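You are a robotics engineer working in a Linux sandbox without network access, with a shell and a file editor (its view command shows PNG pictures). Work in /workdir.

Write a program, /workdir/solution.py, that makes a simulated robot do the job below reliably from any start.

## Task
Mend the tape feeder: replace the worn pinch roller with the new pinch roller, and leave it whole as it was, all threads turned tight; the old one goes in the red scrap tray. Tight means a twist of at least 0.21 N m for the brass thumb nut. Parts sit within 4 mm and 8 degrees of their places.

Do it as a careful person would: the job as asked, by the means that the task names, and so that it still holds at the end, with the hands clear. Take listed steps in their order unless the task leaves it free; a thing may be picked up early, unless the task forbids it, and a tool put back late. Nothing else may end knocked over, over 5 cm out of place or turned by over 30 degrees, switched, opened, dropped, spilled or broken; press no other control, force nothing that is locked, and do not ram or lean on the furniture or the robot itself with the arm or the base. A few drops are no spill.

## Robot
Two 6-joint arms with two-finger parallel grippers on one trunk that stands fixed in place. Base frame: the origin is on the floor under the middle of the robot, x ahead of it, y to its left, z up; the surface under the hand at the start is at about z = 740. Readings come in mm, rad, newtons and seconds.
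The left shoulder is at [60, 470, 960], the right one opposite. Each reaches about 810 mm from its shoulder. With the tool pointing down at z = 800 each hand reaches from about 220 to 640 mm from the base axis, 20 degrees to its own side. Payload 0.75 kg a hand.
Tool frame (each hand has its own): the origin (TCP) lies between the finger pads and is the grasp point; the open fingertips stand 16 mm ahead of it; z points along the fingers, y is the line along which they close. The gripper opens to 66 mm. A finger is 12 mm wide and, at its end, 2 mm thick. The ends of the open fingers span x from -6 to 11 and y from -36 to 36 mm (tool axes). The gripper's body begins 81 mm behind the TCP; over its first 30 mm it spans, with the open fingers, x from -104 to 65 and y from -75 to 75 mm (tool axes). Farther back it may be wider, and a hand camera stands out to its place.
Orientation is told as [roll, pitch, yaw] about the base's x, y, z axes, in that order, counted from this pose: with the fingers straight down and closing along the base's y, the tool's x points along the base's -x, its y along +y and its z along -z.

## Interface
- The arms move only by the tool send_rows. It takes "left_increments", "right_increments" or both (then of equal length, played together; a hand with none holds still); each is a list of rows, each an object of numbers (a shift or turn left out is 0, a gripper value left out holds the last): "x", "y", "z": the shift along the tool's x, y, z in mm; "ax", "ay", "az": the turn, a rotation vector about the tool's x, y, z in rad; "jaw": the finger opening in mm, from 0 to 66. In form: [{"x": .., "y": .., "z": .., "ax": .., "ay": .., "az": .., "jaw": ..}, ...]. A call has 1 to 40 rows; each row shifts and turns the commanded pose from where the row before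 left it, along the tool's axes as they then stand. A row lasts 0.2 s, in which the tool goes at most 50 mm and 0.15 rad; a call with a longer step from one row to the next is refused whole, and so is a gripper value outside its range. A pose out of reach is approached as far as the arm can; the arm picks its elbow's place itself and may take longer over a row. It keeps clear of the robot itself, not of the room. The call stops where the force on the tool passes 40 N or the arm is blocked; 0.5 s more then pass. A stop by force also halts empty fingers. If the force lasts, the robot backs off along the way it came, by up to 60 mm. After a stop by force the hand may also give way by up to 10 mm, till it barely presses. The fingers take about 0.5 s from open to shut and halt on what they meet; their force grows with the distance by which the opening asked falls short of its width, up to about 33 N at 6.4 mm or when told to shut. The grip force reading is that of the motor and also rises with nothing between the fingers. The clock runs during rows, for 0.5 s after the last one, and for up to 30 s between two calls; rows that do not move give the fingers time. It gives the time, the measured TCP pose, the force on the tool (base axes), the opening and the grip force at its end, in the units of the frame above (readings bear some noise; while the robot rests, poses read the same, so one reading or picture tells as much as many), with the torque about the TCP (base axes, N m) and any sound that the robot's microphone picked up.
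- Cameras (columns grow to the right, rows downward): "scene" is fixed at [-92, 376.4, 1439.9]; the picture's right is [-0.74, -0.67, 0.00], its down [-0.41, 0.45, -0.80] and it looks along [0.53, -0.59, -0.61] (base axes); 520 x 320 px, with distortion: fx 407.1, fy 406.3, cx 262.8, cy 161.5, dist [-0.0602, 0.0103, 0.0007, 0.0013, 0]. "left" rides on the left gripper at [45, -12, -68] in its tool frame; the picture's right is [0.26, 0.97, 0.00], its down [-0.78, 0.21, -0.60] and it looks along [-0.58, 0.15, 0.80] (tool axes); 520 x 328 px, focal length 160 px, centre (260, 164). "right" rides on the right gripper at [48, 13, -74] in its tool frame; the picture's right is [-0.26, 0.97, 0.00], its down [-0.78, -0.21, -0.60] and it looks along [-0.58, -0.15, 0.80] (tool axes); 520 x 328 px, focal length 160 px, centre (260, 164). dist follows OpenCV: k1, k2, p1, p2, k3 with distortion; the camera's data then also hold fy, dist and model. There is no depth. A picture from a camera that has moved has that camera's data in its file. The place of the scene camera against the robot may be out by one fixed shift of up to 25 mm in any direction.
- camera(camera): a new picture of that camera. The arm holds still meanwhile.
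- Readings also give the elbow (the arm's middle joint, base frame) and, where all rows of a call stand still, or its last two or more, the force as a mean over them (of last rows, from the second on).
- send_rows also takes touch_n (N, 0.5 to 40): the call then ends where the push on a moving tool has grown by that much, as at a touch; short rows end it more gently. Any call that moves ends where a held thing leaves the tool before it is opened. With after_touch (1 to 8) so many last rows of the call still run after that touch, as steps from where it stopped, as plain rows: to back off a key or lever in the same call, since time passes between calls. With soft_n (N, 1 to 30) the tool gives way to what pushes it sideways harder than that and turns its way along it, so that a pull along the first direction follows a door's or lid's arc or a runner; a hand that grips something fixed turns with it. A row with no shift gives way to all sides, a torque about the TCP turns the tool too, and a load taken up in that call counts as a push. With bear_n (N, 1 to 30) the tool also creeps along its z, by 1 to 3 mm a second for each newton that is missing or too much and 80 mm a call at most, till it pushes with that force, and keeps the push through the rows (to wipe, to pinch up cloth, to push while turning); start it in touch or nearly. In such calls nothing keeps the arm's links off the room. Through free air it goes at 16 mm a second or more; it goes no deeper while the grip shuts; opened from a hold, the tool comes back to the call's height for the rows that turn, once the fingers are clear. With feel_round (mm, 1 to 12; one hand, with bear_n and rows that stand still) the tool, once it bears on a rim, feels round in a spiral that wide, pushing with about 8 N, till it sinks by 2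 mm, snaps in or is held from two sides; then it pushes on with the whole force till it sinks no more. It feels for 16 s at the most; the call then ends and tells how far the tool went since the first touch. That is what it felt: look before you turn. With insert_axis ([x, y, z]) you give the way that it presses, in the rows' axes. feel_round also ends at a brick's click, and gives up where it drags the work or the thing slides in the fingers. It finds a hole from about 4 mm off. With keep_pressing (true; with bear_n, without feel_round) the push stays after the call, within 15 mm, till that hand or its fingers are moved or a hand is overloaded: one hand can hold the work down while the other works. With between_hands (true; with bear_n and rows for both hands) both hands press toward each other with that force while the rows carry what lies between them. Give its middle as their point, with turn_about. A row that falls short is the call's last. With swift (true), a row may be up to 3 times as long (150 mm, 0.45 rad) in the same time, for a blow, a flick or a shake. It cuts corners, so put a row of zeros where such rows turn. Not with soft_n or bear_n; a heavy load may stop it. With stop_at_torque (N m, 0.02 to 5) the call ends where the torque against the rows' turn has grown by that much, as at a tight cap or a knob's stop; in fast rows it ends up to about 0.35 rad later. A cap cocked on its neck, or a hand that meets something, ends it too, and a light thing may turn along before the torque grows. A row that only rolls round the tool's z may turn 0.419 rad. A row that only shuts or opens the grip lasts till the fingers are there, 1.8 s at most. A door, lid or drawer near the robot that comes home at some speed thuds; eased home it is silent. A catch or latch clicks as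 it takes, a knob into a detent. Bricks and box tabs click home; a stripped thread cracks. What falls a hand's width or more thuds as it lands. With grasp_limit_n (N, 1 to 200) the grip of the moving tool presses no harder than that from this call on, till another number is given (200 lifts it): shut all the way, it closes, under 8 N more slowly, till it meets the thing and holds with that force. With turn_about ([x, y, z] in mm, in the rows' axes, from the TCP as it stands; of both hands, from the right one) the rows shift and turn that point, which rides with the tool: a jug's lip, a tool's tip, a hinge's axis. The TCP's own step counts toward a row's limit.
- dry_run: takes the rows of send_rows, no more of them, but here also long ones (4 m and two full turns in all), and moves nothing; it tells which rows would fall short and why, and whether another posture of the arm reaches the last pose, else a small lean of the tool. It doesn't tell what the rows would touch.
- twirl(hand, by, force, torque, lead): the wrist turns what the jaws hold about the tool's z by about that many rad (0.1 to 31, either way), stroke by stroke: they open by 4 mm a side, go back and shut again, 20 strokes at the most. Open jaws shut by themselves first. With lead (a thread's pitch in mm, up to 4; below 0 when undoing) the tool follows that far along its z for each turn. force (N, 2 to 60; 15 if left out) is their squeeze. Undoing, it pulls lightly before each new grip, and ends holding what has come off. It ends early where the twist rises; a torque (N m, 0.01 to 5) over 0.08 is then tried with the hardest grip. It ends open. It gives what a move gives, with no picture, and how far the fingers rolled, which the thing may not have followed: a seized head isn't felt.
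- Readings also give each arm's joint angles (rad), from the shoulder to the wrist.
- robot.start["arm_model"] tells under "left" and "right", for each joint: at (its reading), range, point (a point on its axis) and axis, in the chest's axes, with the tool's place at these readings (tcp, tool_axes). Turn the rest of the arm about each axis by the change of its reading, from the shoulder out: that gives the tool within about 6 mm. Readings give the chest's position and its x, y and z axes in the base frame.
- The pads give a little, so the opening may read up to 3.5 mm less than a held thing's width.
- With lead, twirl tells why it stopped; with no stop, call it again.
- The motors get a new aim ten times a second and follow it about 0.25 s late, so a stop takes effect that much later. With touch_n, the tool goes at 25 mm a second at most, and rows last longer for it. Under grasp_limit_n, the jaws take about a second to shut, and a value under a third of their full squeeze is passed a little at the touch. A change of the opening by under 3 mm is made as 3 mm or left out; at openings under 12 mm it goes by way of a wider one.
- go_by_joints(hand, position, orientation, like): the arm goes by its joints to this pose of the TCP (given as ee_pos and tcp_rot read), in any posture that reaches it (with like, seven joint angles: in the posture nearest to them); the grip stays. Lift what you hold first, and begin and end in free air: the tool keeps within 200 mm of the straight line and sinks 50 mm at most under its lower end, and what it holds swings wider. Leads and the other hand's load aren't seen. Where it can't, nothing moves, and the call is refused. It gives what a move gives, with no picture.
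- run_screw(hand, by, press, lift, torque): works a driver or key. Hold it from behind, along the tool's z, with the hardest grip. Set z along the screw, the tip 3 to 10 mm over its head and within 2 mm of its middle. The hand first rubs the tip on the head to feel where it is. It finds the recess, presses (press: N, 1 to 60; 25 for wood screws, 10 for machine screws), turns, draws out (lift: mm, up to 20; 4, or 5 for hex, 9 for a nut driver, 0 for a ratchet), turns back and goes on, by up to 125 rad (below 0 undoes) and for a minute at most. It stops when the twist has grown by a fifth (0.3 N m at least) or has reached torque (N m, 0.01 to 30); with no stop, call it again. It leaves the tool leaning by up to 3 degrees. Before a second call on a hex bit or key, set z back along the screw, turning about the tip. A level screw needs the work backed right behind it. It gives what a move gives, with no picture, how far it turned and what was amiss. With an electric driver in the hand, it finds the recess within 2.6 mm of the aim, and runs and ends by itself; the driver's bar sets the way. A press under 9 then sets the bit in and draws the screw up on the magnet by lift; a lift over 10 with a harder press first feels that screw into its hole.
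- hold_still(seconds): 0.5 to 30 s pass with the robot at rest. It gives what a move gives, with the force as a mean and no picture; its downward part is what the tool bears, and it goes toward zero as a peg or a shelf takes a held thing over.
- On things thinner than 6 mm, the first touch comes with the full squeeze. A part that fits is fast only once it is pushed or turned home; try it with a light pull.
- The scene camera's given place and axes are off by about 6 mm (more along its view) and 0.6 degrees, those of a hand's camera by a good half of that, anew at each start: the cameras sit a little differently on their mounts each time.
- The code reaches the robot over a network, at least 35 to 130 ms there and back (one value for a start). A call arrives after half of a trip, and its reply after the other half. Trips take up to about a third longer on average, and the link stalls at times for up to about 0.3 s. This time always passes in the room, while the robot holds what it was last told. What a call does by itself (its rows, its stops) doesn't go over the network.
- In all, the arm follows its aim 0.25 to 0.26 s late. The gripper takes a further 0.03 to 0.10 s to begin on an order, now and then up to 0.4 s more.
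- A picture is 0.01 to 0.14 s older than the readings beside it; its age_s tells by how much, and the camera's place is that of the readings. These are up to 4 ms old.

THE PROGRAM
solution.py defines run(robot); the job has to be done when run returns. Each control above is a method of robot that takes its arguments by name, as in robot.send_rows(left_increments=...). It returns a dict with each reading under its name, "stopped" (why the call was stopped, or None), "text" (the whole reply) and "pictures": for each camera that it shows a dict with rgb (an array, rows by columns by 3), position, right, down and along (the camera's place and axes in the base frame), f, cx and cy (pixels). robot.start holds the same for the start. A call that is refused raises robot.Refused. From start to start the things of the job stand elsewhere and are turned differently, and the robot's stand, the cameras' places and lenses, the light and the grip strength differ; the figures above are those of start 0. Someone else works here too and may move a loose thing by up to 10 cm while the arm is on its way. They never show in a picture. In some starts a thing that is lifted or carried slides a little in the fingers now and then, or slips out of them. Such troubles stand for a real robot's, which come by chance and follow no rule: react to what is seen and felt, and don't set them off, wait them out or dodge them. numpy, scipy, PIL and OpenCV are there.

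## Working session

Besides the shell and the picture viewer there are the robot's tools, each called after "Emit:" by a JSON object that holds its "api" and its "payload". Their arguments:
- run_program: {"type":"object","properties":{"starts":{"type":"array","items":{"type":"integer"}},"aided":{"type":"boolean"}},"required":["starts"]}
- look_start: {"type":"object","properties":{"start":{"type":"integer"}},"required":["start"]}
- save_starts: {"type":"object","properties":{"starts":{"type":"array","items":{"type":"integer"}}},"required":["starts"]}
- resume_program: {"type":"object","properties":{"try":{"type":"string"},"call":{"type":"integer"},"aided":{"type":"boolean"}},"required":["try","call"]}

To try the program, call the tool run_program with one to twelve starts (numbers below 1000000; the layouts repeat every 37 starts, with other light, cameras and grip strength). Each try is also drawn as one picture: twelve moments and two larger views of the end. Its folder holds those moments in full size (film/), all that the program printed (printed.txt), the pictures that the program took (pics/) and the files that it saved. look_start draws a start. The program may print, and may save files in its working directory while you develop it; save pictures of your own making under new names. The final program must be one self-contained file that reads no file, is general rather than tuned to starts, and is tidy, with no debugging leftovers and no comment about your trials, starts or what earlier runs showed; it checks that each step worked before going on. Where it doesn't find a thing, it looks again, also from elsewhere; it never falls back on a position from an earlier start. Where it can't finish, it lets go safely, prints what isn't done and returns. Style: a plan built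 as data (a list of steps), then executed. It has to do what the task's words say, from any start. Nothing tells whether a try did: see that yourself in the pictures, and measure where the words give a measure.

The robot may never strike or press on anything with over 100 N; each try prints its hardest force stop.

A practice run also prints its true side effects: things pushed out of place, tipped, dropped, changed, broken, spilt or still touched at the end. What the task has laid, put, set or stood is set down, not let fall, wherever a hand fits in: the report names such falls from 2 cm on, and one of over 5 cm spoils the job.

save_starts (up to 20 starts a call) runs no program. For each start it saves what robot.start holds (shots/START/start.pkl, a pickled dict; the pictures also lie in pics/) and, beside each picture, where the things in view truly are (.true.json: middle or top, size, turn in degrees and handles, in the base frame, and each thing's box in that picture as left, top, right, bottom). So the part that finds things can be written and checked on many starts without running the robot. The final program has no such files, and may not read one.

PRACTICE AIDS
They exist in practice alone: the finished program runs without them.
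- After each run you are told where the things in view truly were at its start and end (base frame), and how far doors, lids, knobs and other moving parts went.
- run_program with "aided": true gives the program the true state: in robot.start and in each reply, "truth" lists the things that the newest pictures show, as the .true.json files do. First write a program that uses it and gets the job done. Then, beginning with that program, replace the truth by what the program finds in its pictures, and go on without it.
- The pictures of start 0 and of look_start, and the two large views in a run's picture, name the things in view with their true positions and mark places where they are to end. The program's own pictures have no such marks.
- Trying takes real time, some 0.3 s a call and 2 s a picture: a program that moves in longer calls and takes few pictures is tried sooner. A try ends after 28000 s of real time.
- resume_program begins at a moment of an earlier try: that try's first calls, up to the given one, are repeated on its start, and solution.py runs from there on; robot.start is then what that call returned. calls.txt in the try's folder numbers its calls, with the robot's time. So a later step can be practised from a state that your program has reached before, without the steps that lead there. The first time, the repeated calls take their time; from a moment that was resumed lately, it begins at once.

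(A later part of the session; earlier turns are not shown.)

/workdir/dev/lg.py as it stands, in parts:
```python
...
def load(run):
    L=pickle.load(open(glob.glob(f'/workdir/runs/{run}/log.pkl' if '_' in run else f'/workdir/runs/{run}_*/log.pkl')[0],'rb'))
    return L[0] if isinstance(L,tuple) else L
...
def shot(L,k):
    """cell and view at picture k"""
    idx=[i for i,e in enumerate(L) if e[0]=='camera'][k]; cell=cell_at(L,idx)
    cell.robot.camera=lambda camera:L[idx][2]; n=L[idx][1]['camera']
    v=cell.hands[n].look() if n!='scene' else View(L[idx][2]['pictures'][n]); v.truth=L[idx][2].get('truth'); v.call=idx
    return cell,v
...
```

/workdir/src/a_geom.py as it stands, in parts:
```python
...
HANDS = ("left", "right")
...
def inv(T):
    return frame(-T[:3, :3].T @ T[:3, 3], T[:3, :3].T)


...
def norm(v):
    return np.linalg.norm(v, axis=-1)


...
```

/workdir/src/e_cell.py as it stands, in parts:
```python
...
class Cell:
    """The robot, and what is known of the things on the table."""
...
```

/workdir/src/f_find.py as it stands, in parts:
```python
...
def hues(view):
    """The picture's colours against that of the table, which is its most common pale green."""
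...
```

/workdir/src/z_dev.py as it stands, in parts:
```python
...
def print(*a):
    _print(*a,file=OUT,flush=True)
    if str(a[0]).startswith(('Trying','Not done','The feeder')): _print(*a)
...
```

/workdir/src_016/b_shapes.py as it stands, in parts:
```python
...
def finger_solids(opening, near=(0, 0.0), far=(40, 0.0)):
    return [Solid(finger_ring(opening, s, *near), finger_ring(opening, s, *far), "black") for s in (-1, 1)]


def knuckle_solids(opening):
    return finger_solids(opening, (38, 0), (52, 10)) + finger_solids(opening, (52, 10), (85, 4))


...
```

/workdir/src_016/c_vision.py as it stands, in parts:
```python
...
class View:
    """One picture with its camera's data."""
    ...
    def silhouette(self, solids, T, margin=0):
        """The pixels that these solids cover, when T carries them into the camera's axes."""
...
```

```bash
cd /workdir/src; cat f_find.py; sed -n 1,62p ../runs/020_start19/out.txt | cut -c1-170 | grep -v "travel\|truth"
```

```text
# ----------------------------------------------------------------- finding

# Middle and spread of each paint against the table's, in log(red / green), log(blue / green) and log brightness.
PAINTS = {"table": ((0.02, 0.02, -0.05), (0.1, 0.1, 0.55)), "blue": ((-0.17, 0.24, -0.9), (0.18, 0.12, 0.7)),
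          "white": ((0.14, 0.15, 0.2), (0.08, 0.08, 0.6)), "paper": ((0.12, 0.15, -0.2), (0.15, 0.11, 1.2)),
          "red": ((1.0, 0.17, -0.5), (0.72, 0.17, 1.3)), "orange": ((0.68, -0.47, -0.3), (0.24, 0.24, 0.8)),
          "brown": ((0.24, 0.08, -0.8), (0.15, 0.14, 0.9)), "wood": ((0.33, -0.15, -0.2), (0.14, 0.18, 0.8)),
          "brass": ((0.24, -0.28, -0.2), (0.14, 0.32, 1.0))}
PITCH = 4.0
MAP = np.moveaxis(np.mgrid[140:860:PITCH, -660:660:PITCH], 0, -1)


def hues(view):
    """The picture's colours against that of the table, which is its most common pale green."""
    r, g, b = np.moveaxis(np.log(cv2.GaussianBlur(view.rgb.astype(np.float32), (0, 0), 0.7) + 8), 2, 0)
    colours = np.dstack([r - g, b - g, (r + g + b) / 3])
    some, table = colours[::3, ::3].reshape(-1, 3), np.array([-0.17, -0.13, 5.05])
    for spread in (0.07, 0.06, 0.05, 0.04, 0.03, 0.03):
        weights = np.exp(-0.5 * norm((some - table) / (spread, spread, 0.25)) ** 2) + 1e-30
        table = weights @ some / weights.sum()
    return np.float32(colours - table)


def likeness(colours, paint):
    middle, spread = PAINTS[paint]
    return np.float32(1 / (1 + norm((colours - middle) / spread) ** 6))


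class Overhead:
    """A picture laid over the map of the table."""

    def __init__(self, cell, view):
        self.view, self.into_camera, self.hues = cell.past_load(view), inv(cell.camera_of(view)), hues(view)

    def block(self, solids, T):
        self.view = self.view.without(solids, self.into_camera @ T)

    def layer(self, paint, z):
        """For the points of the map at this height: how well they match the paint, and whether they are seen."""
        points = carry(self.into_camera, at_height(MAP, z))
        seen = np.float32(self.view.free(points, 1))
        return np.dstack([likeness(sample(self.hues, self.view.project(points)), paint) * seen, seen])


def top_view(solids, yaw):
    """The patches that a thing shows from above, by paint and height, and a rim round them."""
    size = int(max(norm(solid.corners[:, :2]).max() for solid in solids) / PITCH) + 6
    places = np.moveaxis(np.mgrid[-size:size + 1, -size:size + 1], 0, -1) * PITCH @ rz(yaw)[:2, :2]
    patches, covered = {}, np.zeros(places.shape[:2], bool)
    for solid in sorted(solids, key=lambda solid: -solid.corners[:, 2].max()):
        z = solid.corners[:, 2].mean()
        patch = (solid.distance(at_height(places, z)) < 0) & ~covered
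        covered |= patch
        if solid.paint in PAINTS and patch.any():
            levels, level = patches.setdefault(solid.paint, {}), 5 * round(z / 5)
            levels[level] = levels.get(level, 0) + np.float32(patch)
    gap = cv2.distanceTransform(np.uint8(~covered), cv2.DIST_L2, 3)
    return patches, np.float32((gap > 1) & (gap < 5))


def share_of(pairs):
    """For each place of a thing, how much of these patches matches the layers that go with them."""
    sums = sum(cv2.filter2D(layer, -1, patch, borderType=cv2.BORDER_CONSTANT) for layer, patch in pairs)
    area = sum(patch.sum() for _, patch in pairs)
    return np.maximum(sums[..., 0] / np.maximum(sums[..., 1], 0.6 * area), 0.01), area


def search(overheads, solids, height, weights=1.0, count=1, steps=24):
    """The poses in which a thing at this height, with bare table round it, looks most like the pictures."""
    @functools.cache
    def layer(paint, z):
        return sum(overhead.layer(paint, height + z) for overhead in overheads)

    yaws, scores = np.arange(steps) * np.pi / steps, []
    bare = np.max([overhead.layer("table", TABLE) for overhead in overheads], 0)
    for yaw in yaws:
        patches, rim = top_view(solids, yaw)
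        shares, areas = zip(*[share_of([(layer(paint, z), patch) for z, patch in levels.items()])
                              for paint, levels in patches.items()])
        scores.append(np.exp(np.average(np.log(shares), 0, areas)) * share_of([(bare, rim)])[0] ** 0.5)
    scores, found = np.array(scores) * weights, []
    for _ in range(count):
        k, i, j = np.unravel_index(scores.argmax(), scores.shape)
        found.append((scores[k, i, j], frame((*MAP[i, j], height), rz(yaws[k]))))
        scores[:, norm(MAP - MAP[i, j]) < 80] = 0
    return found


def likely_places(thing, reach=330):
    """Weights on the map: high near where the thing was last, lower where a close look did not bear it out."""
    place = thing.last_seen if thing.pose is None else thing.pose[:2, 3]
    weights = 1.0 if place is None else 1 / (1 + (norm(MAP - place) / reach) ** 2)
    for decoy in thing.decoys:
        weights = weights * np.where(norm(MAP - decoy) < 20, 0.7, 1)
    return weights


def same_way_round(pose, known):
    """Of a pose and the same turned by half a turn, the one that is nearer to the known pose."""
    return pose @ frame(axes=rz(0 if pose[:2, 0] @ known[:2, 0] > 0 else np.pi))


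def spot_feeder(cell, view):
    """Where the feeder's colours lie in a close picture."""
    pose = search([Overhead(cell, view)], cell.feeder_solids(), TABLE, likely_places(cell.frame, 100))[0][1]
    return same_way_round(pose, cell.calibration.feeder())


def find_feeder(cell, views):
    """Finds the feeder by its colours, and makes sure of it by its edges."""
    overheads, model = [Overhead(cell, view) for view in views], Model(cell.feeder_solids())
    spread = np.diag([10, 10, 5, 0.03, 0.03, 0.06]) ** 2
    for _, pose in search(overheads, model.solids, TABLE, likely_places(cell.frame), 3):
        best = 0.26, None
        for overhead in overheads:
            guess = overhead.into_camera @ pose
            if best[0] < 0.5 < overhead.view.free(carry(guess, model.points)).mean():
                T, share, _ = cell.best_fit(overhead.view, model, guess, spread, 8, 0.5, (10, 8, 6, 4, 3, 2, 2))
                best = max(best, (share, inv(overhead.into_camera) @ T), key=lambda fit: fit[0])
        if best[1] is not None:
            cell.frame.last_seen = best[1][:2, 3]
            cell.calibration.put_feeder(same_way_round(best[1], cell.calibration.feeder()))
            return
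    raise Trouble("the tape feeder is nowhere to be seen")


def find_leaflet(cell, overheads):
    """The leaflet stands near the feeder and faces the robot; only its front is looked for."""
    leaflet, steps = cell.leaflet, 60
    backs = np.arange(steps)[:, None, None] * np.pi / steps + np.pi / 2
    weights = (abs(wrap(backs - np.arctan2(MAP[..., 1], MAP[..., 0]), np.pi)) < 0.7) * likely_places(cell.frame, 900)
    score, pose = search(overheads, [box((-210, 210), (-20, 20), (0, 2), "paper")], TABLE, weights, 1, steps)[0]
    pose = pose @ frame(axes=rz(0 if pose[:2, 1] @ pose[:2, 3] > 0 else np.pi))
    leaflet.pose = pose @ shift(y=leaflet.extent[1] - 20) if score > 0.4 else None


def find_loose(overheads, thing, needed):
    score, pose = search(overheads, thing.solids, TABLE + thing.foot, likely_places(thing))[0]
    if score > needed:
        thing.pose = pose
    elif thing.pose is not None:
        thing.lose(thing.pose[:3, 3])


def map_table(cell, views):
    """Finds everything that lies on the table, and maps where the table is bare."""
    overheads = [Overhead(cell, view) for view in views]

    def pass_over(solids, T):
        for overhead in overheads if T is not None else ():
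            overhead.block(solids, T)

    pass_over(cell.feeder_solids(), cell.calibration.feeder())
    if cell.bare is None:
        find_leaflet(cell, overheads)
    pass_over(cell.leaflet.solids, cell.leaflet.pose)
    parts = [part for part in cell.parts.values() if lies_on_table(cell, part)]
    for thing in (cell.tray, cell.rest, *sorted(parts, key=lambda part: part.pose is None)):
        find_loose(overheads, thing, 0.3)
        pass_over(thing.solids, thing.pose)
    table, seen = np.moveaxis(sum(overhead.layer("table", TABLE) for overhead in overheads), -1, 0)
    cell.bare = table > 0.55 * seen + 0.3


def lies_on_table(cell, part):
    """Whether the table is the place to look for the part."""
    if part.pose is None:
        return part.fitted is None and part.grip is None
    return part.pose[2, 3] < TABLE + part.foot + 8 and not in_tray(cell, part)


def in_tray(cell, part):
    if part.pose is None or cell.tray.pose is None:
        return False
    return bool(np.all(abs(carry(inv(cell.tray.pose), part.pose[:3, 3]) - (0, 0, 20)) < (80, 55, 15)))


def room_on_table(cell, places, but):
    """How far the bare table reaches round these places."""
    gaps = cv2.distanceTransform(np.uint8(np.pad(cell.bare, 1)), cv2.DIST_L2, 5)[1:-1, 1:-1] * PITCH
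    room = np.minimum(sample(gaps, (places - MAP[0, 0])[..., ::-1] / PITCH), places[..., 0] - 215)
    for thing in (cell.frame, *cell.loose_things(but)):
        outside = abs(carry(inv(cell.pose_of(thing)), at_height(places, TABLE))[..., :2]) - thing.extent
        room = np.minimum(room, norm(np.maximum(outside, 0)) - thing.berth)
    return room


def is_bare(cell, view, part, pose):
    """Whether the picture shows nothing in the way of the part in this pose. What is in the way goes on the map."""
    overhead = Overhead(cell, view)
    for solids, T in cell.obstacles():
        overhead.block(solids, T)
    table, seen = np.moveaxis(overhead.layer("table", TABLE), -1, 0)
    outside = abs(carry(inv(pose), at_height(MAP, TABLE))[..., :2]) - part.extent
    taken = (seen > 0) & (table < 0.02) & (outside.max(-1) < 18)
    cell.bare &= ~taken
    return taken.sum() < 12


==== MARK 0 call 0 t 0.0
  STEP look over the table
  [pic 0 call 5 left]
     mount True [ 46.  -13.4 -74.5]
  [pic 1 call 8 left]
     mount True [ 46.  -13.4 -74.5]
  [pic 2 call 11 left]
     mount True [ 46.  -13.4 -74.5]
  [pic 3 call 14 left]
     mount True [ 46.  -13.4 -74.5]
  [pic 4 call 17 left]
     mount True [ 46.  -13.4 -74.5]
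  [pic 5 call 22 right]
     mount True [ 48.8  10.  -72.1]
  [pic 6 call 25 right]
     mount True [ 48.8   9.9 -72.2]
  [pic 7 call 28 right]
     mount True [ 48.7  10.  -72. ]
  [pic 8 call 31 right]
     mount True [ 48.7  10.  -72. ]
  [pic 9 call 34 right]
     mount True [ 48.7  10.  -72. ]
     search blue [('0.09', (496, 476, 740, 7)), ('0.08', (536, 380, 740, 38)), ('0.08', (580, 460, 740, 150))]
     fit 23 share 0.08 [ 5.9 -5.8 -0. ] [-1.8 -1.4 -4.8]
     fit 23 share 0.10 [ 8.7  3.7 -3.5] [-2.1  0.6  3.5]
     fit 23 share 0.12 [  8.5 -11.5   0.6] [ 0.6 -1.9  1.2]
     fit 23 share 0.10 [-6.8 -8.4 -1.1] [-0.4 -0.7 -0.8]
     fit 23 share 0.05 [ 6.2 -0.7 -0.3] [ 0.2  1.1 -0.6]
     fit 23 share 0.08 [  3.2 -19.   -3.2] [-0.3  1.4 -9.6]
     fit 23 share 0.09 [ 0.9 -5.9  5. ] [-0.6 -0.5 -3.9]
     fit 23 share 0.11 [ 11.  -12.5  -0. ] [-1.8 -1.1  2.5]
     fit 23 share 0.08 [ -5.7 -15.8  -3.8] [-4.7  2.3  3.3]
     fit 23 share 0.11 [  8.3 -18.2   1.5] [-0.5  0.9 -0.7]
     fit 23 share 0.07 [-2.1 11.7 -1.2] [0.9 0.8 1.1]
     fit 23 share 0.07 [-2.   7.6 -1.4] [ 1.3 -1.9 -2.1]
     fit 23 share 0.13 [-16.6  12.1  -5.5] [  0.6  -1.1 -10.3]
     fit 23 share 0.10 [-2.8  5.8 -2.1] [-1.3  0.7 -2. ]
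     fit 23 share 0.11 [-11.1   6.9  -2.9] [ 1.1 -1.1 -3.3]
     fit 23 share 0.17 [-0.6 -7.4  2.2] [ 0.5 -2.6 -5. ]
Trying to look over the table: the tape feeder is nowhere to be seen.
```

```bash
cd /workdir/src; cat c_vision.py g_ways.py; ls ../runs/020_start19
```

```text
# ------------------------------------------------------------------ vision

def sample(image, pixels):
    x, y = pixels[..., 0].astype(np.float32), pixels[..., 1].astype(np.float32)
    return cv2.remap(image, x, y, cv2.INTER_LINEAR, borderMode=cv2.BORDER_REPLICATE)


class View:
    """One picture with its camera's data."""

    def __init__(self, data):
        self.data, self.rgb = data, np.ascontiguousarray(data["rgb"])
        U, _, V = np.linalg.svd(np.c_[data["right"], data["down"], data["along"]])
        self.given = frame(data["position"], U @ V)
        r, g, b = np.moveaxis(np.sqrt(self.rgb.astype(np.float32) / 255) * 100, 2, 0)
        layers = (((r + g + b) / 3, 0.6), (1.5 * (r - g), 0.9), (1.5 * (b - (r + g) / 2), 0.9))
        self.tones = np.dstack([cv2.GaussianBlur(layer, (0, 0), blur) for layer, blur in layers])
        self.blocked = np.zeros(self.rgb.shape[:2], np.uint8)
        self.hand = None

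    def project(self, points):
        d, depth = self.data, np.maximum(points[..., 2], 1e-3)
        x, y = points[..., 0] / depth, points[..., 1] / depth
        if "dist" in d:
            k1, k2, p1, p2, k3 = d["dist"]
            r = np.minimum(x * x + y * y, 1.5)
            g = 1 + k1 * r + k2 * r ** 2 + k3 * r ** 3
            x, y = x * g + 2 * p1 * x * y + p2 * (r + 2 * x * x), y * g + p1 * (r + 2 * y * y) + 2 * p2 * x * y
        return np.stack([d["cx"] - 0.5 + d["f"] * x, d["cy"] - 0.5 + d.get("fy", d["f"]) * y], -1)

    def silhouette(self, solids, T, margin=0):
        """The pixels that these solids cover, when T carries them into the camera's axes."""
        mask = np.zeros(self.blocked.shape, np.uint8)
        for solid in solids:
            points = carry(T, solid.corners)
            if points[:, 2].max() > 10:
                pixels = self.project(np.c_[points[:, :2], np.maximum(points[:, 2], 3)])
                cv2.fillConvexPoly(mask, cv2.convexHull(np.round(pixels * 4).astype(np.int32)), 1, shift=2)
        return cv2.dilate(mask, np.ones((2 * margin + 1,) * 2))

    def without(self, solids, T):
        """The same picture with these solids blocked out."""
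        view = copy.copy(self)
        view.blocked = np.maximum(self.blocked, self.silhouette(solids, T, 2))
        return view

    def free(self, points, margin=3):
        """Which points (camera axes) fall in the picture, clear of the fingers."""
        pixels, (height, width) = self.project(points), self.blocked.shape
        ok = (points[..., 2] > 15) & np.all((pixels > margin) & (pixels < (width - 1 - margin, height - 1 - margin)), -1)
        columns, rows = np.round(pixels[ok]).astype(int).T
        ok[ok] = self.blocked[rows, columns] == 0
        return ok

    def edge_lines(self, model, T, i):
        """Pixel, direction, normal and foreshortening of the model's edge points i."""
        pixels = self.project(carry(T, model.points[i]))
        along = self.project(carry(T, model.points[i] + 0.5 * model.tangents[i])) - pixels
        length = norm(along) + 1e-9
        along /= length[:, None]
        return pixels, along, np.c_[-along[:, 1], along[:, 0]], length


def peak_between(values, k):
    """Height of each row's peak k and its offset in samples."""
    a, b, c = [values[np.arange(len(k)), k + d] for d in (-1, 0, 1)]
    return b, 0.5 * np.clip((a - c) / np.minimum(a - 2 * b + c, -1e-6), -1, 1)


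def match_edges(view, model, T, reach):
    """Pairs the model's visible edge points with the nearest clear edges of the picture."""
    i = model.visible(inv(T)[:3, 3])
    i = i[view.free(carry(T, model.points[i]))]
    if not len(i):
        return i, np.zeros((0, 2)), np.zeros((0, 2)), np.zeros(0)
    pixels, along, across, length = view.edge_lines(model, T, i)
    steps = np.arange(-reach - 1, reach + 1.01, 0.5)
    grid = pixels[:, None] + steps[None, :, None] * across[:, None]
    profile = sum(sample(view.tones, grid + k * along[:, None]) for k in (-1, 0, 1)) / 3
    rise, steps = norm(profile[:, 2:] - profile[:, :-2]), steps[1:-1]
    peaks = (rise[:, 1:-1] >= rise[:, :-2]) & (rise[:, 1:-1] > rise[:, 2:])
    score = peaks * np.minimum(rise[:, 1:-1], 8) * np.exp(-0.5 * (steps[1:-1] / (0.6 * reach)) ** 2)
    k = score.argmax(1) + 1
    height, offset = peak_between(rise, k)
    weight = np.clip((height - 1.2) / 4, 0, 1) * (score.max(1) > 0) * np.minimum(1, 3 * length)
    return i, pixels + (steps[k] + 0.5 * offset)[:, None] * across, across, weight


def fit_model(view, model, guess, spread, reaches, match=match_edges, start=None):
    """Fits a model's pose in the camera's frame; spread is the covariance of the guess.

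    Gives the pose, the share of edges that agree and the information that the picture holds.
    """
    T, prior = guess if start is None else start, np.linalg.inv(spread)
    for reach in reaches:
        i, pixels, across, weight = match(view, model, T, reach)

        def misses(v):
            return np.sum((view.project(carry(T @ from_vector(v), model.points[i])) - pixels) * across, 1)

        J = slopes(misses, np.zeros(6), 1e-4)
        for _ in range(3):
            r = misses(np.zeros(6))
            w = weight / (1 + (4 * r / reach) ** 2) ** 2 / (0.5 * reach) ** 2
            information = J.T @ (J * w[:, None])
            pull = J.T @ (w * r) + prior @ to_vector(inv(guess) @ T)
            T = T @ from_vector(-np.linalg.solve(information + prior, pull))
    return T, np.sum(weight * (abs(r) < 0.7)) / max(20, len(weight)), information


def finger_outline(view, model, T):
    """Edge points on the outline of the fingers' ends, with their pixels and outward normals."""
    i = model.visible(inv(T)[:3, 3], outline_only=True)
    i = i[model.points[i, 2] > -23]
    pixels, _, across, _ = view.edge_lines(model, T, i)
    middles = view.project(carry(T, [s.corners.mean(0) for s in model.solids]))[model.owner[i]]
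    return i, pixels, across * np.sign(np.sum((pixels - middles) * across, 1))[:, None]


def unlike_fingers(view):
    """Low on the dark, colourless fingers and high on what lies behind them."""
    return np.minimum(view.tones[..., 0], 70) + norm(view.tones[..., 1:])


def search_fingers(view, model, T):
    """The shift of the tool's pose that puts the fingers' outline on the strongest steps."""
    i, _, across = finger_outline(view, model, T)
    image = cv2.GaussianBlur(unlike_fingers(view), (0, 0), 0.8)
    shifts = np.mgrid[-10:10.1:1, -10:10.1:1, -18:18.1:1.5].reshape(3, -1).T
    pixels = view.project(carry(T, model.points[i][None, ::2] + shifts[:, None]))
    steps = sample(image, pixels + 1.5 * across[::2]) - sample(image, pixels - 1.5 * across[::2])
    return T @ shift(*shifts[np.clip(steps, -10, 30).mean(1).argmax()])


def match_fingers(view, model, T, reach):
    i, pixels, across = finger_outline(view, model, T)
    steps = np.arange(-reach - 1, reach + 1.01, 0.5)
    profile = sample(view.tones[..., 0], pixels[:, None] + steps[None, :, None] * across[:, None])
    rise = profile[:, 2:] - profile[:, :-2]
    k = rise[:, 1:-1].argmax(1) + 1
    height, offset = peak_between(rise, k)
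    return i, pixels + (steps[k + 1] + 0.5 * offset)[:, None] * across, across, np.clip((height - 5) / 5, 0, 1)


# ---------------------------------------------------------------- planning

PITCHES = np.arange(-5, 6) * 0.12
REGRIP_COST = 1.2


def clearance(points, groups):
    """The least distance from these points to any solid of these groups."""
    return min(solid.distance(local).min() for solids, T in groups
               for local in [carry(inv(T), points)] for solid in solids)


def easiest(hand, part, poses, obstacles, rise, spare):
    """The cost and pose of the best of these tool poses: upright, within reach and with room around it."""
    fingers, body = gripper_points(part.opening)
    leans = [3 * lean_of(T) ** 2 for T in poses]
    best = np.inf, None
    for k in np.argsort(leans):
        T = poses[k]
        if leans[k] >= best[0]:
            break
        if hand.reaches(T, spare) and hand.reaches(raised(T, rise), spare):
            stretch = max(0, norm(wrist_of(hand.name, raised(T, rise))) - 570) / 36
            cost, tips = leans[k] + stretch ** 2 + 0.02 * inverse(hand.name, T)[5] ** 2, carry(T, fingers)
            if cost < best[0] and tips[:, 2].min() > TABLE - 3:
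                room = min(clearance(tips, obstacles) + 4, clearance(carry(T, body), obstacles) / 2) - spare / 2
                cost += np.inf if room <= 0 else 4 / min(room, 12) - 1 / 3
                cost += 0.3 * max(0, TABLE + 2 - tips[:, 2].min())
                best = (cost, T) if cost < best[0] else best
    return best


def rise_from(part, pose):
    """How far the part has to go straight up to be free of the feeder."""
    return part.entry + 5 if pose[2, 3] > TABLE + 55 else 5


def grips_at(cell, part, pose, keys=None):
    """For each hand and pitch, the cost and tool pose of the best grip on the part in this pose."""
    obstacles = cell.obstacles(but=part)
    keys = keys or [(name, pitch) for name in HANDS for pitch in PITCHES]
    found = {(name, pitch): easiest(cell.hands[name], part, [pose @ S @ part.grasp(pitch) for S in part.turns],
                                    obstacles, rise_from(part, pose), 2) for name, pitch in keys}
    return {key: grip for key, grip in found.items() if grip[1] is not None}


def best_leg(start, end):
    return min(((start[key][0] + end[key][0], key) for key in start if key in end), default=(np.inf, None))


def plan_way(cell, part, goals):
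    """The hand and grip that take the part to one of the goals, or else to a place on the way there.

    Goals are pairs of a cost and a pose. Gives the hand, its pose, and the goals of this leg.
    """
    start = grips_at(cell, part, cell.pose_of(part))
    if not start:
        raise Trouble(f"no hand can get at the {part.name}")
    best, ends = (np.inf, None, None), {}
    for extra, pose in goals:
        if extra + min(cost for cost, _ in start.values()) >= best[0]:
            break
        end = {key: (cost + extra, T) for key, (cost, T) in grips_at(cell, part, pose).items()}
        ends = {key: min(ends.get(key, (np.inf,)), end.get(key, (np.inf,)), key=lambda e: e[0]) for key in {*ends, *end}}
        best = min(best, (*best_leg(start, end), goals), key=lambda way: way[0])
    if best[0] > REGRIP_COST and ends:
        hands = [min(grips, key=lambda key: grips[key][0])[0] for grips in (start, ends)]
        for extra, pose in table_goals(cell, part, hands)[:60]:
            if REGRIP_COST + extra < best[0]:
                between = grips_at(cell, part, pose)
                cost, key = best_leg(start, between)
                cost += REGRIP_COST + extra + best_leg(between, ends)[0]
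                best = min(best, (cost, key, [(0, pose)]), key=lambda way: way[0])
    if best[1] is None:
        raise Trouble(f"there is no way to move the {part.name}")
    return cell.hands[best[1][0]], start[best[1]][1], best[2]


def plan_put(cell, hand, goals):
    """The pose in which the hand had best set down what it holds."""
    part, best = hand.held, (np.inf, None)
    obstacles = cell.obstacles(but=part)
    for extra, pose in goals:
        if extra >= best[0]:
            break
        cost, T = easiest(hand, part, [pose @ S @ inv(part.grip) for S in part.turns], obstacles, rise_from(part, pose), -2)
        best = min(best, (cost + extra, T), key=lambda way: way[0])
    if best[1] is None:
        raise Trouble(f"the {part.name} cannot be put in its place as it is held")
    return best[1] @ part.grip


def check_put(cell, hand, T):
    """Makes sure that the held part, as it now sits in the fingers, can be put down with this tool pose."""
    part = hand.held
    if easiest(hand, part, [T], cell.obstacles(but=part), rise_from(part, T @ part.grip), -5)[1] is None:
        raise Trouble(f"the {part.name} has shifted too far in the fingers")


def table_goals(cell, part, hands, keep_middle_free=False):
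    """Bare places on the table for the part, the handiest for these hands first."""
    places = np.mgrid[250:600:15, -540:541:15].reshape(2, -1).T.astype(float)
    spans = {name: norm(places - SHOULDER[name][:2]) for name in HANDS}
    costs = 0.002 * norm(places - cell.calibration.feeder()[:2, 3])
    costs += sum(3 * (np.maximum(spans[name] - 570, 0) / 190) ** 2 for name in hands)
    costs += keep_middle_free * 0.5 * (np.maximum(*spans.values()) < 720)
    reach = part.extent[0] - part.width / 2
    goals = []
    for heading in np.arange(6 if reach > 1 else 1) * np.pi / 6:
        spine = np.linspace(-reach, reach, 7)[:, None] * (np.cos(heading), np.sin(heading))
        room = room_on_table(cell, places[:, None] + spine, part).min(1) - part.width / 2
        for k in np.flatnonzero(room > 22):
            cost = costs[k] + 25 / min(room[k], 70) - 25 / 70
            goals.append((cost, frame((*places[k], TABLE + part.foot), rz(heading))))
    if not goals:
        raise Trouble(f"there is no room on the table for the {part.name}")
    goals.sort(key=lambda goal: goal[0])
    return [(cost - goals[0][0], pose) for cost, pose in goals[:400]]


def tray_goals(cell, part):
    return [(abs(y) / 100 + abs(yaw), cell.tray.pose @ frame((0, y, 4 + part.foot), rz(yaw)))
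            for y, yaw in ((0, 0), (-10, 0), (10, 0), (0, -0.25), (0, 0.25))]


calls.txt
film
film.png
log.pkl
out.txt
pics
printed.txt
solution.py
```

```bash
cd /workdir/dev; cat mont.py; cat > t15.py <<'E'
from lg import *
L=load('020_start19')
ims=[]
for k in range(6):
    c,v=shot(L,k); ims.append(cv2.cvtColor(v.rgb,cv2.COLOR_RGB2BGR))
cv2.imwrite('v/a.png',np.vstack([np.hstack(ims[:3]),np.hstack(ims[3:])]))
for k in range(10):
    c,v=shot(L,k); h=hues(v); r, g, b = np.moveaxis(np.log(cv2.GaussianBlur(v.rgb.astype(np.float32), (0, 0), 0.7) + 8), 2, 0)
    print(k,(np.dstack([r - g, b - g, (r + g + b) / 3])-h)[0,0])
E
python3 t15.py
```

```text
import sys,pickle,cv2,numpy as np
def montage(ims,cols=3,out='/workdir/v/a.png',scale=1):
    ims=[cv2.resize(i,None,fx=scale,fy=scale,interpolation=cv2.INTER_CUBIC) if scale!=1 else i for i in ims]
    H=max(i.shape[0] for i in ims);W=max(i.shape[1] for i in ims)
    ims=[np.pad(i,((0,H-i.shape[0]),(0,W-i.shape[1]),(0,0))) for i in ims]
    while len(ims)%cols: ims.append(np.zeros_like(ims[0]))
    cv2.imwrite(out,np.vstack([np.hstack(ims[i:i+cols]) for i in range(0,len(ims),cols)])[:,:,::-1])
def pics(run):
    import glob
    L=pickle.load(open(glob.glob(f'/workdir/runs/{run}/log.pkl' if '_' in run else f'/workdir/runs/{run}_*/log.pkl')[0],'rb')); L=L[0] if isinstance(L,tuple) else L; out=[]; last=None
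    for e in L:
        r=e[2]
        if 'left_ee_pos' in r: last=r
        if e[0]=='camera':
            for c,p in r['pictures'].items(): out.append((c,p,last,r.get('truth')))
    return out
if __name__=='__main__':
    P=pics(sys.argv[1]); idx=eval(sys.argv[2]) if len(sys.argv)>2 else range(len(P))
    ims=[]
    for i in idx:
        im=P[i][1]['rgb'].copy(); cv2.putText(im,str(i),(3,14),0,0.5,(255,255,0),1); ims.append(im)
    montage(ims,cols=int(sys.argv[3]) if len(sys.argv)>3 else 3,scale=float(sys.argv[4]) if len(sys.argv)>4 else 1); print(len(P))
0 [-0.02 -0.03  4.57]
1 [-0.06 -0.02  4.52]
2 [ 0.1  -0.28  5.08]
3 [-0.02 -0.03  4.38]
4 [-0.01 -0.03  4.5 ]
5 [-0.18 -0.12  5.18]
6 [-0.15 -0.1   5.27]
7 [-0.18 -0.12  5.18]
8 [-0.14 -0.09  5.3 ]
9 [-0.19 -0.12  5.14]
```

View /workdir/dev/v/a.png

```text
The path /workdir/dev/v/a.png does not exist. Please provide a valid path.
```

```bash
cd /workdir/dev; sed -i "s#'v/a.png'#'/workdir/v/a.png'#" t15.py; python3 t15.py >/dev/null
```

```text
(no output)
```

View /workdir/v/a.png

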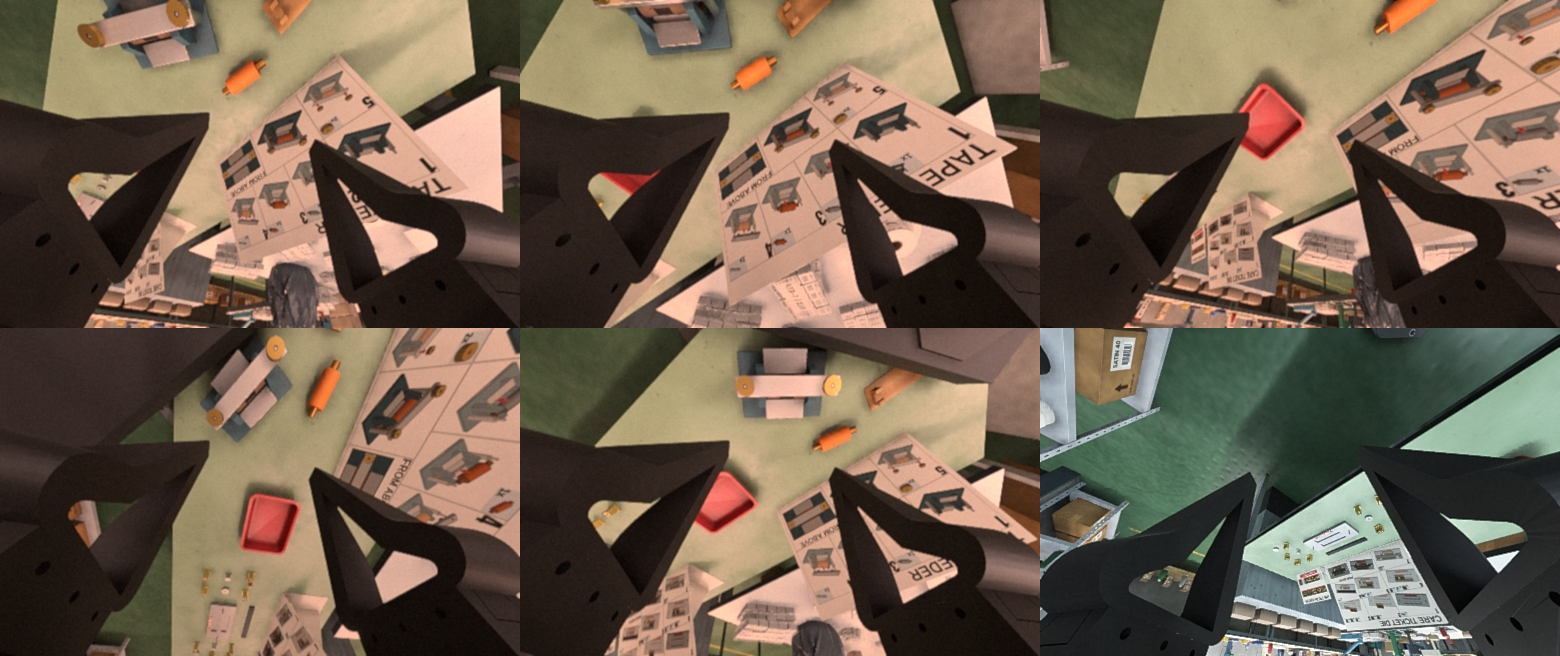

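```bash
cd /workdir/dev; ls ../shots | wc -l; ls ../runs | wc -l; cat > t16.py <<'E'
from lg import *
import os
def tablecol(rgb,init,sp=(0.07, 0.06, 0.05, 0.04, 0.03, 0.03)):
    r, g, b = np.moveaxis(np.log(cv2.GaussianBlur(rgb.astype(np.float32), (0, 0), 0.7) + 8), 2, 0)
    colours = np.dstack([r - g, b - g, (r + g + b) / 3]); some=colours[::3,::3].reshape(-1,3); table=np.array(init)
    for spread in sp:
        weights = np.exp(-0.5 * norm((some - table) / (spread, spread, 0.25)) ** 2) + 1e-30
        table = weights @ some / weights.sum()
    return table,weights.sum()/len(some)
out=[]
for s in range(40):
    st=pickle.load(open(f'/workdir/shots/{s}/start.pkl','rb'))
    class S: start=st
    c=Cell(S)
    for n in HANDS:
        v=View(st['pictures'][n]); op=st[n+'_opening']
        m=cv2.erode(v.silhouette(finger_solids(op)+knuckle_solids(op),inv(c.calibration.mounts[n])),np.ones((15,15)))>0
        px=v.rgb[m].astype(float); px=px[px.sum(1)<=np.percentile(px.sum(1),70)]
        f=px.mean(0); cast=np.log(f[[0,2]]/f[1])
        t,w=tablecol(v.rgb,[-0.17,-0.13,5.05]); t2,w2=tablecol(v.rgb,[-0.17+cast[0],-0.13+cast[1],5.05])
        out.append([s,*f,*cast,*t,w,*t2,w2]); print(s,n[0],f.round(),cast.round(2),t.round(2),'%.2f'%w,t2.round(2),'%.2f'%w2,(t2[:2]-cast).round(2))
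E
python3 t16.py
```

```text
40
67
0 l [27. 29. 30.] [-0.08  0.03] [-0.16 -0.09  5.15] 0.12 [-0.16 -0.09  5.14] 0.12 [-0.09 -0.13]
0 r [34. 35. 36.] [-0.04  0.01] [-0.15 -0.13  5.12] 0.15 [-0.15 -0.13  5.12] 0.15 [-0.12 -0.14]
1 l [15. 18. 20.] [-0.23  0.07] [-0.27 -0.08  4.87] 0.21 [-0.27 -0.08  4.87] 0.21 [-0.04 -0.15]
1 r [18. 21. 20.] [-0.12 -0.01] [-0.21 -0.13  5.01] 0.21 [-0.21 -0.13  5.01] 0.21 [-0.09 -0.12]
2 l [27. 31. 32.] [-0.12  0.03] [-0.16 -0.1   5.29] 0.14 [-0.16 -0.1   5.29] 0.14 [-0.04 -0.13]
2 r [30. 34. 35.] [-0.12  0.02] [-0.19 -0.12  5.24] 0.18 [-0.19 -0.12  5.24] 0.18 [-0.07 -0.14]
3 l [29. 34. 37.] [-0.16  0.08] [-0.19 -0.04  5.21] 0.15 [-0.2  -0.04  5.2 ] 0.15 [-0.04 -0.12]
3 r [23. 27. 29.] [-0.15  0.05] [-0.21 -0.08  5.03] 0.19 [-0.21 -0.08  5.02] 0.19 [-0.06 -0.14]
4 l [27. 28. 26.] [-0.03 -0.06] [-0.1  -0.11  5.36] 0.15 [-0.1  -0.11  5.35] 0.15 [-0.08 -0.05]
4 r [16. 17. 16.] [-0.05 -0.09] [-0.11 -0.12  5.16] 0.21 [-0.11 -0.12  5.16] 0.21 [-0.07 -0.03]
5 l [20. 20. 20.] [-0.02 -0.02] [-0.14 -0.18  5.01] 0.11 [-0.14 -0.18  5.01] 0.11 [-0.12 -0.16]
5 r [22. 23. 22.] [-0.04 -0.05] [-0.14 -0.18  5.03] 0.18 [-0.14 -0.18  5.03] 0.19 [-0.1  -0.14]
6 l [23. 23. 23.] [ 0. -0.] [-0.14 -0.15  4.98] 0.11 [-0.14 -0.15  4.98] 0.11 [-0.15 -0.14]
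6 r [35. 35. 35.] [-0.01  0.  ] [-0.16 -0.13  5.12] 0.14 [-0.16 -0.13  5.12] 0.14 [-0.15 -0.13]
7 l [22. 24. 27.] [-0.12  0.1 ] [-0.17 -0.03  5.24] 0.18 [-0.17 -0.03  5.24] 0.18 [-0.05 -0.13]
7 r [24. 28. 31.] [-0.16  0.1 ] [-0.2  -0.03  5.15] 0.22 [-0.2  -0.03  5.15] 0.22 [-0.04 -0.14]
8 l [22. 24. 26.] [-0.09  0.08] [-0.18 -0.09  4.99] 0.15 [-0.18 -0.09  4.99] 0.15 [-0.09 -0.17]
8 r [24. 24. 24.] [-0.01  0.02] [-0.14 -0.12  5.08] 0.28 [-0.14 -0.12  5.08] 0.28 [-0.14 -0.13]
9 l [31. 33. 35.] [-0.07  0.05] [-0.19 -0.09  5.19] 0.16 [-0.19 -0.09  5.19] 0.16 [-0.12 -0.15]
9 r [26. 24. 24.] [ 0.05 -0.  ] [-0.1  -0.12  5.02] 0.19 [-0.1  -0.12  5.02] 0.19 [-0.15 -0.12]
10 l [17. 19. 19.] [-0.09 -0.01] [-0.18 -0.14  4.95] 0.18 [-0.18 -0.14  4.95] 0.18 [-0.09 -0.14]
10 r [24. 25. 25.] [-0.03 -0.01] [-0.14 -0.15  5.04] 0.21 [-0.14 -0.15  5.04] 0.21 [-0.11 -0.14]
11 l [36. 43. 45.] [-0.18  0.05] [-0.25 -0.09  5.38] 0.14 [-0.25 -0.09  5.38] 0.14 [-0.07 -0.14]
11 r [25. 26. 25.] [-0.05 -0.04] [-0.14 -0.16  5.09] 0.21 [-0.14 -0.16  5.09] 0.21 [-0.09 -0.12]
12 l [28. 31. 32.] [-0.08  0.05] [-0.15 -0.06  5.31] 0.15 [-0.15 -0.06  5.31] 0.15 [-0.07 -0.1 ]
12 r [30. 33. 35.] [-0.11  0.04] [-0.19 -0.09  5.17] 0.17 [-0.19 -0.09  5.17] 0.18 [-0.09 -0.13]
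13 l [34. 38. 38.] [-0.09  0.02] [-0.13 -0.09  5.39] 0.21 [-0.13 -0.09  5.39] 0.21 [-0.04 -0.12]
13 r [30. 34. 34.] [-0.11  0.02] [-0.15 -0.09  5.36] 0.28 [-0.15 -0.09  5.36] 0.28 [-0.03 -0.11]
14 l [24. 28. 30.] [-0.12  0.1 ] [-0.22 -0.06  5.15] 0.15 [-0.22 -0.06  5.15] 0.15 [-0.09 -0.16]
14 r [22. 25. 27.] [-0.11  0.09] [-0.2  -0.06  5.03] 0.16 [-0.2  -0.06  5.03] 0.16 [-0.1  -0.15]
15 l [18. 20. 20.] [-0.08  0.02] [-0.18 -0.11  5.04] 0.16 [-0.18 -0.11  5.04] 0.16 [-0.1  -0.13]
15 r [19. 22. 24.] [-0.16  0.08] [-0.23 -0.09  4.91] 0.25 [-0.23 -0.09  4.91] 0.25 [-0.07 -0.16]
16 l [25. 28. 27.] [-0.08 -0.02] [-0.18 -0.16  5.09] 0.20 [-0.18 -0.16  5.09] 0.20 [-0.1  -0.13]
16 r [21. 23. 23.] [-0.09 -0.01] [-0.19 -0.15  4.97] 0.25 [-0.19 -0.15  4.97] 0.25 [-0.1  -0.14]
17 l [45. 42. 39.] [ 0.06 -0.07] [-0.1  -0.21  5.03] 0.12 [-0.1  -0.21  5.03] 0.12 [-0.16 -0.14]
17 r [39. 37. 34.] [ 0.05 -0.09] [-0.11 -0.22  5.  ] 0.19 [-0.11 -0.22  5.  ] 0.19 [-0.17 -0.13]
18 l [21. 23. 24.] [-0.09  0.04] [-0.17 -0.1   5.03] 0.20 [-0.17 -0.1   5.03] 0.20 [-0.09 -0.15]
18 r [31. 34. 34.] [-0.09  0.02] [-0.19 -0.12  5.28] 0.26 [-0.19 -0.12  5.28] 0.26 [-0.1  -0.15]
19 l [34. 24. 19.] [ 0.34 -0.22] [-0.02 -0.02  4.64] 0.00 [ 0.1  -0.27  5.08] 0.13 [-0.25 -0.05]
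19 r [31. 33. 33.] [-0.07  0.  ] [-0.17 -0.12  5.25] 0.06 [-0.18 -0.12  5.24] 0.06 [-0.11 -0.13]
20 l [29. 31. 31.] [-0.07  0.  ] [-0.15 -0.12  5.2 ] 0.16 [-0.15 -0.12  5.2 ] 0.16 [-0.08 -0.12]
20 r [27. 32. 34.] [-0.16  0.08] [-0.24 -0.08  5.15] 0.21 [-0.24 -0.08  5.15] 0.21 [-0.08 -0.16]
21 l [26. 29. 30.] [-0.1   0.04] [-0.19 -0.1   5.22] 0.11 [-0.19 -0.1   5.22] 0.11 [-0.09 -0.14]
21 r [30. 33. 36.] [-0.12  0.07] [-0.2  -0.08  5.2 ] 0.21 [-0.2  -0.08  5.2 ] 0.21 [-0.09 -0.16]
22 l [25. 28. 30.] [-0.1   0.06] [-0.21 -0.09  5.1 ] 0.13 [-0.21 -0.09  5.1 ] 0.13 [-0.11 -0.15]
22 r [25. 27. 28.] [-0.1   0.03] [-0.21 -0.1   5.09] 0.27 [-0.21 -0.1   5.09] 0.27 [-0.11 -0.13]
23 l [35. 33. 31.] [ 0.06 -0.06] [-0.08 -0.18  5.16] 0.16 [-0.08 -0.18  5.16] 0.16 [-0.14 -0.12]
23 r [28. 28. 28.] [-0.01 -0.01] [-0.13 -0.15  5.06] 0.23 [-0.13 -0.15  5.06] 0.23 [-0.12 -0.14]
24 l [24. 25. 26.] [-0.05  0.02] [-0.15 -0.14  5.09] 0.13 [-0.15 -0.14  5.09] 0.13 [-0.1  -0.16]
24 r [28. 28. 27.] [-0.01 -0.03] [-0.11 -0.15  5.14] 0.17 [-0.11 -0.15  5.14] 0.17 [-0.11 -0.13]
25 l [26. 27. 27.] [-0.06 -0.01] [-0.15 -0.12  5.17] 0.11 [-0.15 -0.12  5.16] 0.11 [-0.09 -0.11]
25 r [23. 26. 25.] [-0.09 -0.02] [-0.17 -0.14  5.07] 0.21 [-0.17 -0.14  5.07] 0.21 [-0.09 -0.11]
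26 l [30. 32. 32.] [-0.07 -0.01] [-0.2  -0.16  5.14] 0.15 [-0.2  -0.16  5.14] 0.15 [-0.13 -0.15]
26 r [26. 28. 28.] [-0.07 -0.01] [-0.15 -0.11  5.26] 0.17 [-0.15 -0.12  5.25] 0.17 [-0.08 -0.11]
27 l [29. 32. 33.] [-0.09  0.05] [-0.18 -0.07  5.08] 0.15 [-0.18 -0.07  5.07] 0.15 [-0.08 -0.12]
27 r [30. 32. 32.] [-0.08  0.01] [-0.17 -0.1   5.13] 0.16 [-0.17 -0.1   5.13] 0.16 [-0.09 -0.11]
28 l [26. 29. 31.] [-0.12  0.06] [-0.17 -0.07  5.2 ] 0.09 [-0.18 -0.08  5.17] 0.08 [-0.06 -0.14]
28 r [23. 26. 27.] [-0.11  0.04] [-0.2  -0.1   4.98] 0.20 [-0.2  -0.1   4.97] 0.20 [-0.09 -0.14]
29 l [23. 24. 25.] [-0.08  0.04] [-0.13 -0.07  5.18] 0.17 [-0.13 -0.07  5.18] 0.17 [-0.05 -0.11]
29 r [31. 33. 34.] [-0.07  0.02] [-0.13 -0.08  5.25] 0.24 [-0.13 -0.08  5.25] 0.24 [-0.06 -0.1 ]
30 l [29. 33. 35.] [-0.11  0.07] [-0.15 -0.06  5.21] 0.19 [-0.15 -0.07  5.21] 0.19 [-0.03 -0.13]
30 r [34. 34. 34.] [-0. -0.] [-0.07 -0.1   5.27] 0.24 [-0.07 -0.1   5.27] 0.24 [-0.07 -0.1 ]
31 l [28. 30. 31.] [-0.07  0.02] [-0.17 -0.12  5.05] 0.16 [-0.17 -0.12  5.05] 0.16 [-0.11 -0.14]
31 r [23. 25. 26.] [-0.1   0.03] [-0.19 -0.12  5.  ] 0.23 [-0.19 -0.12  5.  ] 0.23 [-0.09 -0.15]
32 l [29. 30. 31.] [-0.03  0.03] [-0.15 -0.11  5.1 ] 0.16 [-0.15 -0.11  5.1 ] 0.16 [-0.12 -0.14]
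32 r [20. 22. 24.] [-0.11  0.06] [-0.2  -0.09  4.94] 0.29 [-0.2  -0.09  4.94] 0.29 [-0.09 -0.15]
33 l [24. 26. 25.] [-0.08 -0.03] [-0.19 -0.14  5.15] 0.16 [-0.19 -0.14  5.15] 0.16 [-0.11 -0.1 ]
33 r [26. 27. 26.] [-0.06 -0.03] [-0.17 -0.14  5.15] 0.22 [-0.17 -0.14  5.15] 0.22 [-0.11 -0.11]
34 l [16. 19. 20.] [-0.16  0.03] [-0.22 -0.12  4.87] 0.18 [-0.22 -0.12  4.87] 0.18 [-0.06 -0.15]
34 r [27. 29. 30.] [-0.08  0.01] [-0.18 -0.14  5.  ] 0.25 [-0.18 -0.14  5.  ] 0.25 [-0.1  -0.15]
35 l [26. 29. 30.] [-0.12  0.01] [-0.2  -0.12  5.12] 0.17 [-0.2  -0.12  5.12] 0.17 [-0.08 -0.13]
35 r [18. 22. 22.] [-0.18  0.  ] [-0.23 -0.14  4.97] 0.23 [-0.23 -0.14  4.97] 0.23 [-0.05 -0.14]
36 l [31. 32. 33.] [-0.02  0.02] [-0.1  -0.09  5.25] 0.14 [-0.1  -0.09  5.25] 0.14 [-0.09 -0.12]
36 r [27. 29. 31.] [-0.11  0.04] [-0.17 -0.1   5.18] 0.18 [-0.17 -0.11  5.17] 0.18 [-0.06 -0.14]
37 l [20. 20. 20.] [-0.04  0.  ] [-0.15 -0.15  4.95] 0.15 [-0.15 -0.15  4.95] 0.15 [-0.11 -0.15]
37 r [23. 25. 25.] [-0.07 -0.  ] [-0.16 -0.14  5.08] 0.22 [-0.16 -0.14  5.08] 0.22 [-0.08 -0.14]
38 l [37. 42. 44.] [-0.11  0.05] [-0.17 -0.06  5.43] 0.18 [-0.17 -0.06  5.43] 0.18 [-0.06 -0.11]
38 r [38. 38. 37.] [ 0.   -0.04] [-0.1  -0.14  5.29] 0.21 [-0.1  -0.14  5.29] 0.21 [-0.1 -0.1]
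39 l [30. 32. 35.] [-0.08  0.08] [-0.14 -0.05  5.3 ] 0.13 [-0.14 -0.05  5.3 ] 0.13 [-0.06 -0.13]
39 r [33. 34. 36.] [-0.03  0.05] [-0.11 -0.06  5.31] 0.20 [-0.11 -0.06  5.31] 0.20 [-0.09 -0.12]
```

Emit:
{"api": "save_starts", "payload": {"starts": [1000,1001,1002,1003,1004,1005,1006,1007,1008,1009,1010,1011,1012,1013,1014,1015,1016,1017,1018,1019]}}

```text
shots/1000: start.pkl, pics/000_scene.true.json, pics/000_right.true.json, pics/000_left.true.json
shots/1001: start.pkl, pics/000_scene.true.json, pics/000_right.true.json, pics/000_left.true.json
shots/1002: start.pkl, pics/000_scene.true.json, pics/000_right.true.json, pics/000_left.true.json
shots/1003: start.pkl, pics/000_scene.true.json, pics/000_right.true.json, pics/000_left.true.json
shots/1004: start.pkl, pics/000_scene.true.json, pics/000_right.true.json, pics/000_left.true.json
shots/1005: start.pkl, pics/000_scene.true.json, pics/000_right.true.json, pics/000_left.true.json
shots/1006: start.pkl, pics/000_scene.true.json, pics/000_right.true.json, pics/000_left.true.json
shots/1007: start.pkl, pics/000_scene.true.json, pics/000_right.true.json, pics/000_left.true.json
shots/1008: start.pkl, pics/000_scene.true.json, pics/000_right.true.json, pics/000_left.true.json
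shots/1009: start.pkl, pics/000_scene.true.json, pics/000_right.true.json, pics/000_left.true.json
shots/1010: start.pkl, pics/000_scene.true.json, pics/000_right.true.json, pics/000_left.true.json
shots/1011: start.pkl, pics/000_scene.true.json, pics/000_right.true.json, pics/000_left.true.json
shots/1012: start.pkl, pics/000_scene.true.json, pics/000_right.true.json, pics/000_left.true.json
shots/1013: start.pkl, pics/000_scene.true.json, pics/000_right.true.json, pics/000_left.true.json
shots/1014: start.pkl, pics/000_scene.true.json, pics/000_right.true.json, pics/000_left.true.json
shots/1015: start.pkl, pics/000_scene.true.json, pics/000_right.true.json, pics/000_left.true.json
shots/1016: start.pkl, pics/000_scene.true.json, pics/000_right.true.json, pics/000_left.true.json
shots/1017: start.pkl, pics/000_scene.true.json, pics/000_right.true.json, pics/000_left.true.json
shots/1018: start.pkl, pics/000_scene.true.json, pics/000_right.true.json, pics/000_left.true.json
shots/1019: start.pkl, pics/000_scene.true.json, pics/000_right.true.json, pics/000_left.true.json
```

Emit:
{"api": "save_starts", "payload": {"starts": [1020,1021,1022,1023,1024,1025,1026,1027,1028,1029,1030,1031,1032,1033,1034,1035,1036,1037,1038,1039]}}

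```text
shots/1020: start.pkl, pics/000_scene.true.json, pics/000_right.true.json, pics/000_left.true.json
shots/1021: start.pkl, pics/000_scene.true.json, pics/000_right.true.json, pics/000_left.true.json
shots/1022: start.pkl, pics/000_scene.true.json, pics/000_right.true.json, pics/000_left.true.json
shots/1023: start.pkl, pics/000_scene.true.json, pics/000_right.true.json, pics/000_left.true.json
shots/1024: start.pkl, pics/000_scene.true.json, pics/000_right.true.json, pics/000_left.true.json
shots/1025: start.pkl, pics/000_scene.true.json, pics/000_right.true.json, pics/000_left.true.json
shots/1026: start.pkl, pics/000_scene.true.json, pics/000_right.true.json, pics/000_left.true.json
shots/1027: start.pkl, pics/000_scene.true.json, pics/000_right.true.json, pics/000_left.true.json
shots/1028: start.pkl, pics/000_scene.true.json, pics/000_right.true.json, pics/000_left.true.json
shots/1029: start.pkl, pics/000_scene.true.json, pics/000_right.true.json, pics/000_left.true.json
shots/1030: start.pkl, pics/000_scene.true.json, pics/000_right.true.json, pics/000_left.true.json
shots/1031: start.pkl, pics/000_scene.true.json, pics/000_right.true.json, pics/000_left.true.json
shots/1032: start.pkl, pics/000_scene.true.json, pics/000_right.true.json, pics/000_left.true.json
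shots/1033: start.pkl, pics/000_scene.true.json, pics/000_right.true.json, pics/000_left.true.json
shots/1034: start.pkl, pics/000_scene.true.json, pics/000_right.true.json, pics/000_left.true.json
shots/1035: start.pkl, pics/000_scene.true.json, pics/000_right.true.json, pics/000_left.true.json
shots/1036: start.pkl, pics/000_scene.true.json, pics/000_right.true.json, pics/000_left.true.json
shots/1037: start.pkl, pics/000_scene.true.json, pics/000_right.true.json, pics/000_left.true.json
shots/1038: start.pkl, pics/000_scene.true.json, pics/000_right.true.json, pics/000_left.true.json
shots/1039: start.pkl, pics/000_scene.true.json, pics/000_right.true.json, pics/000_left.true.json
```

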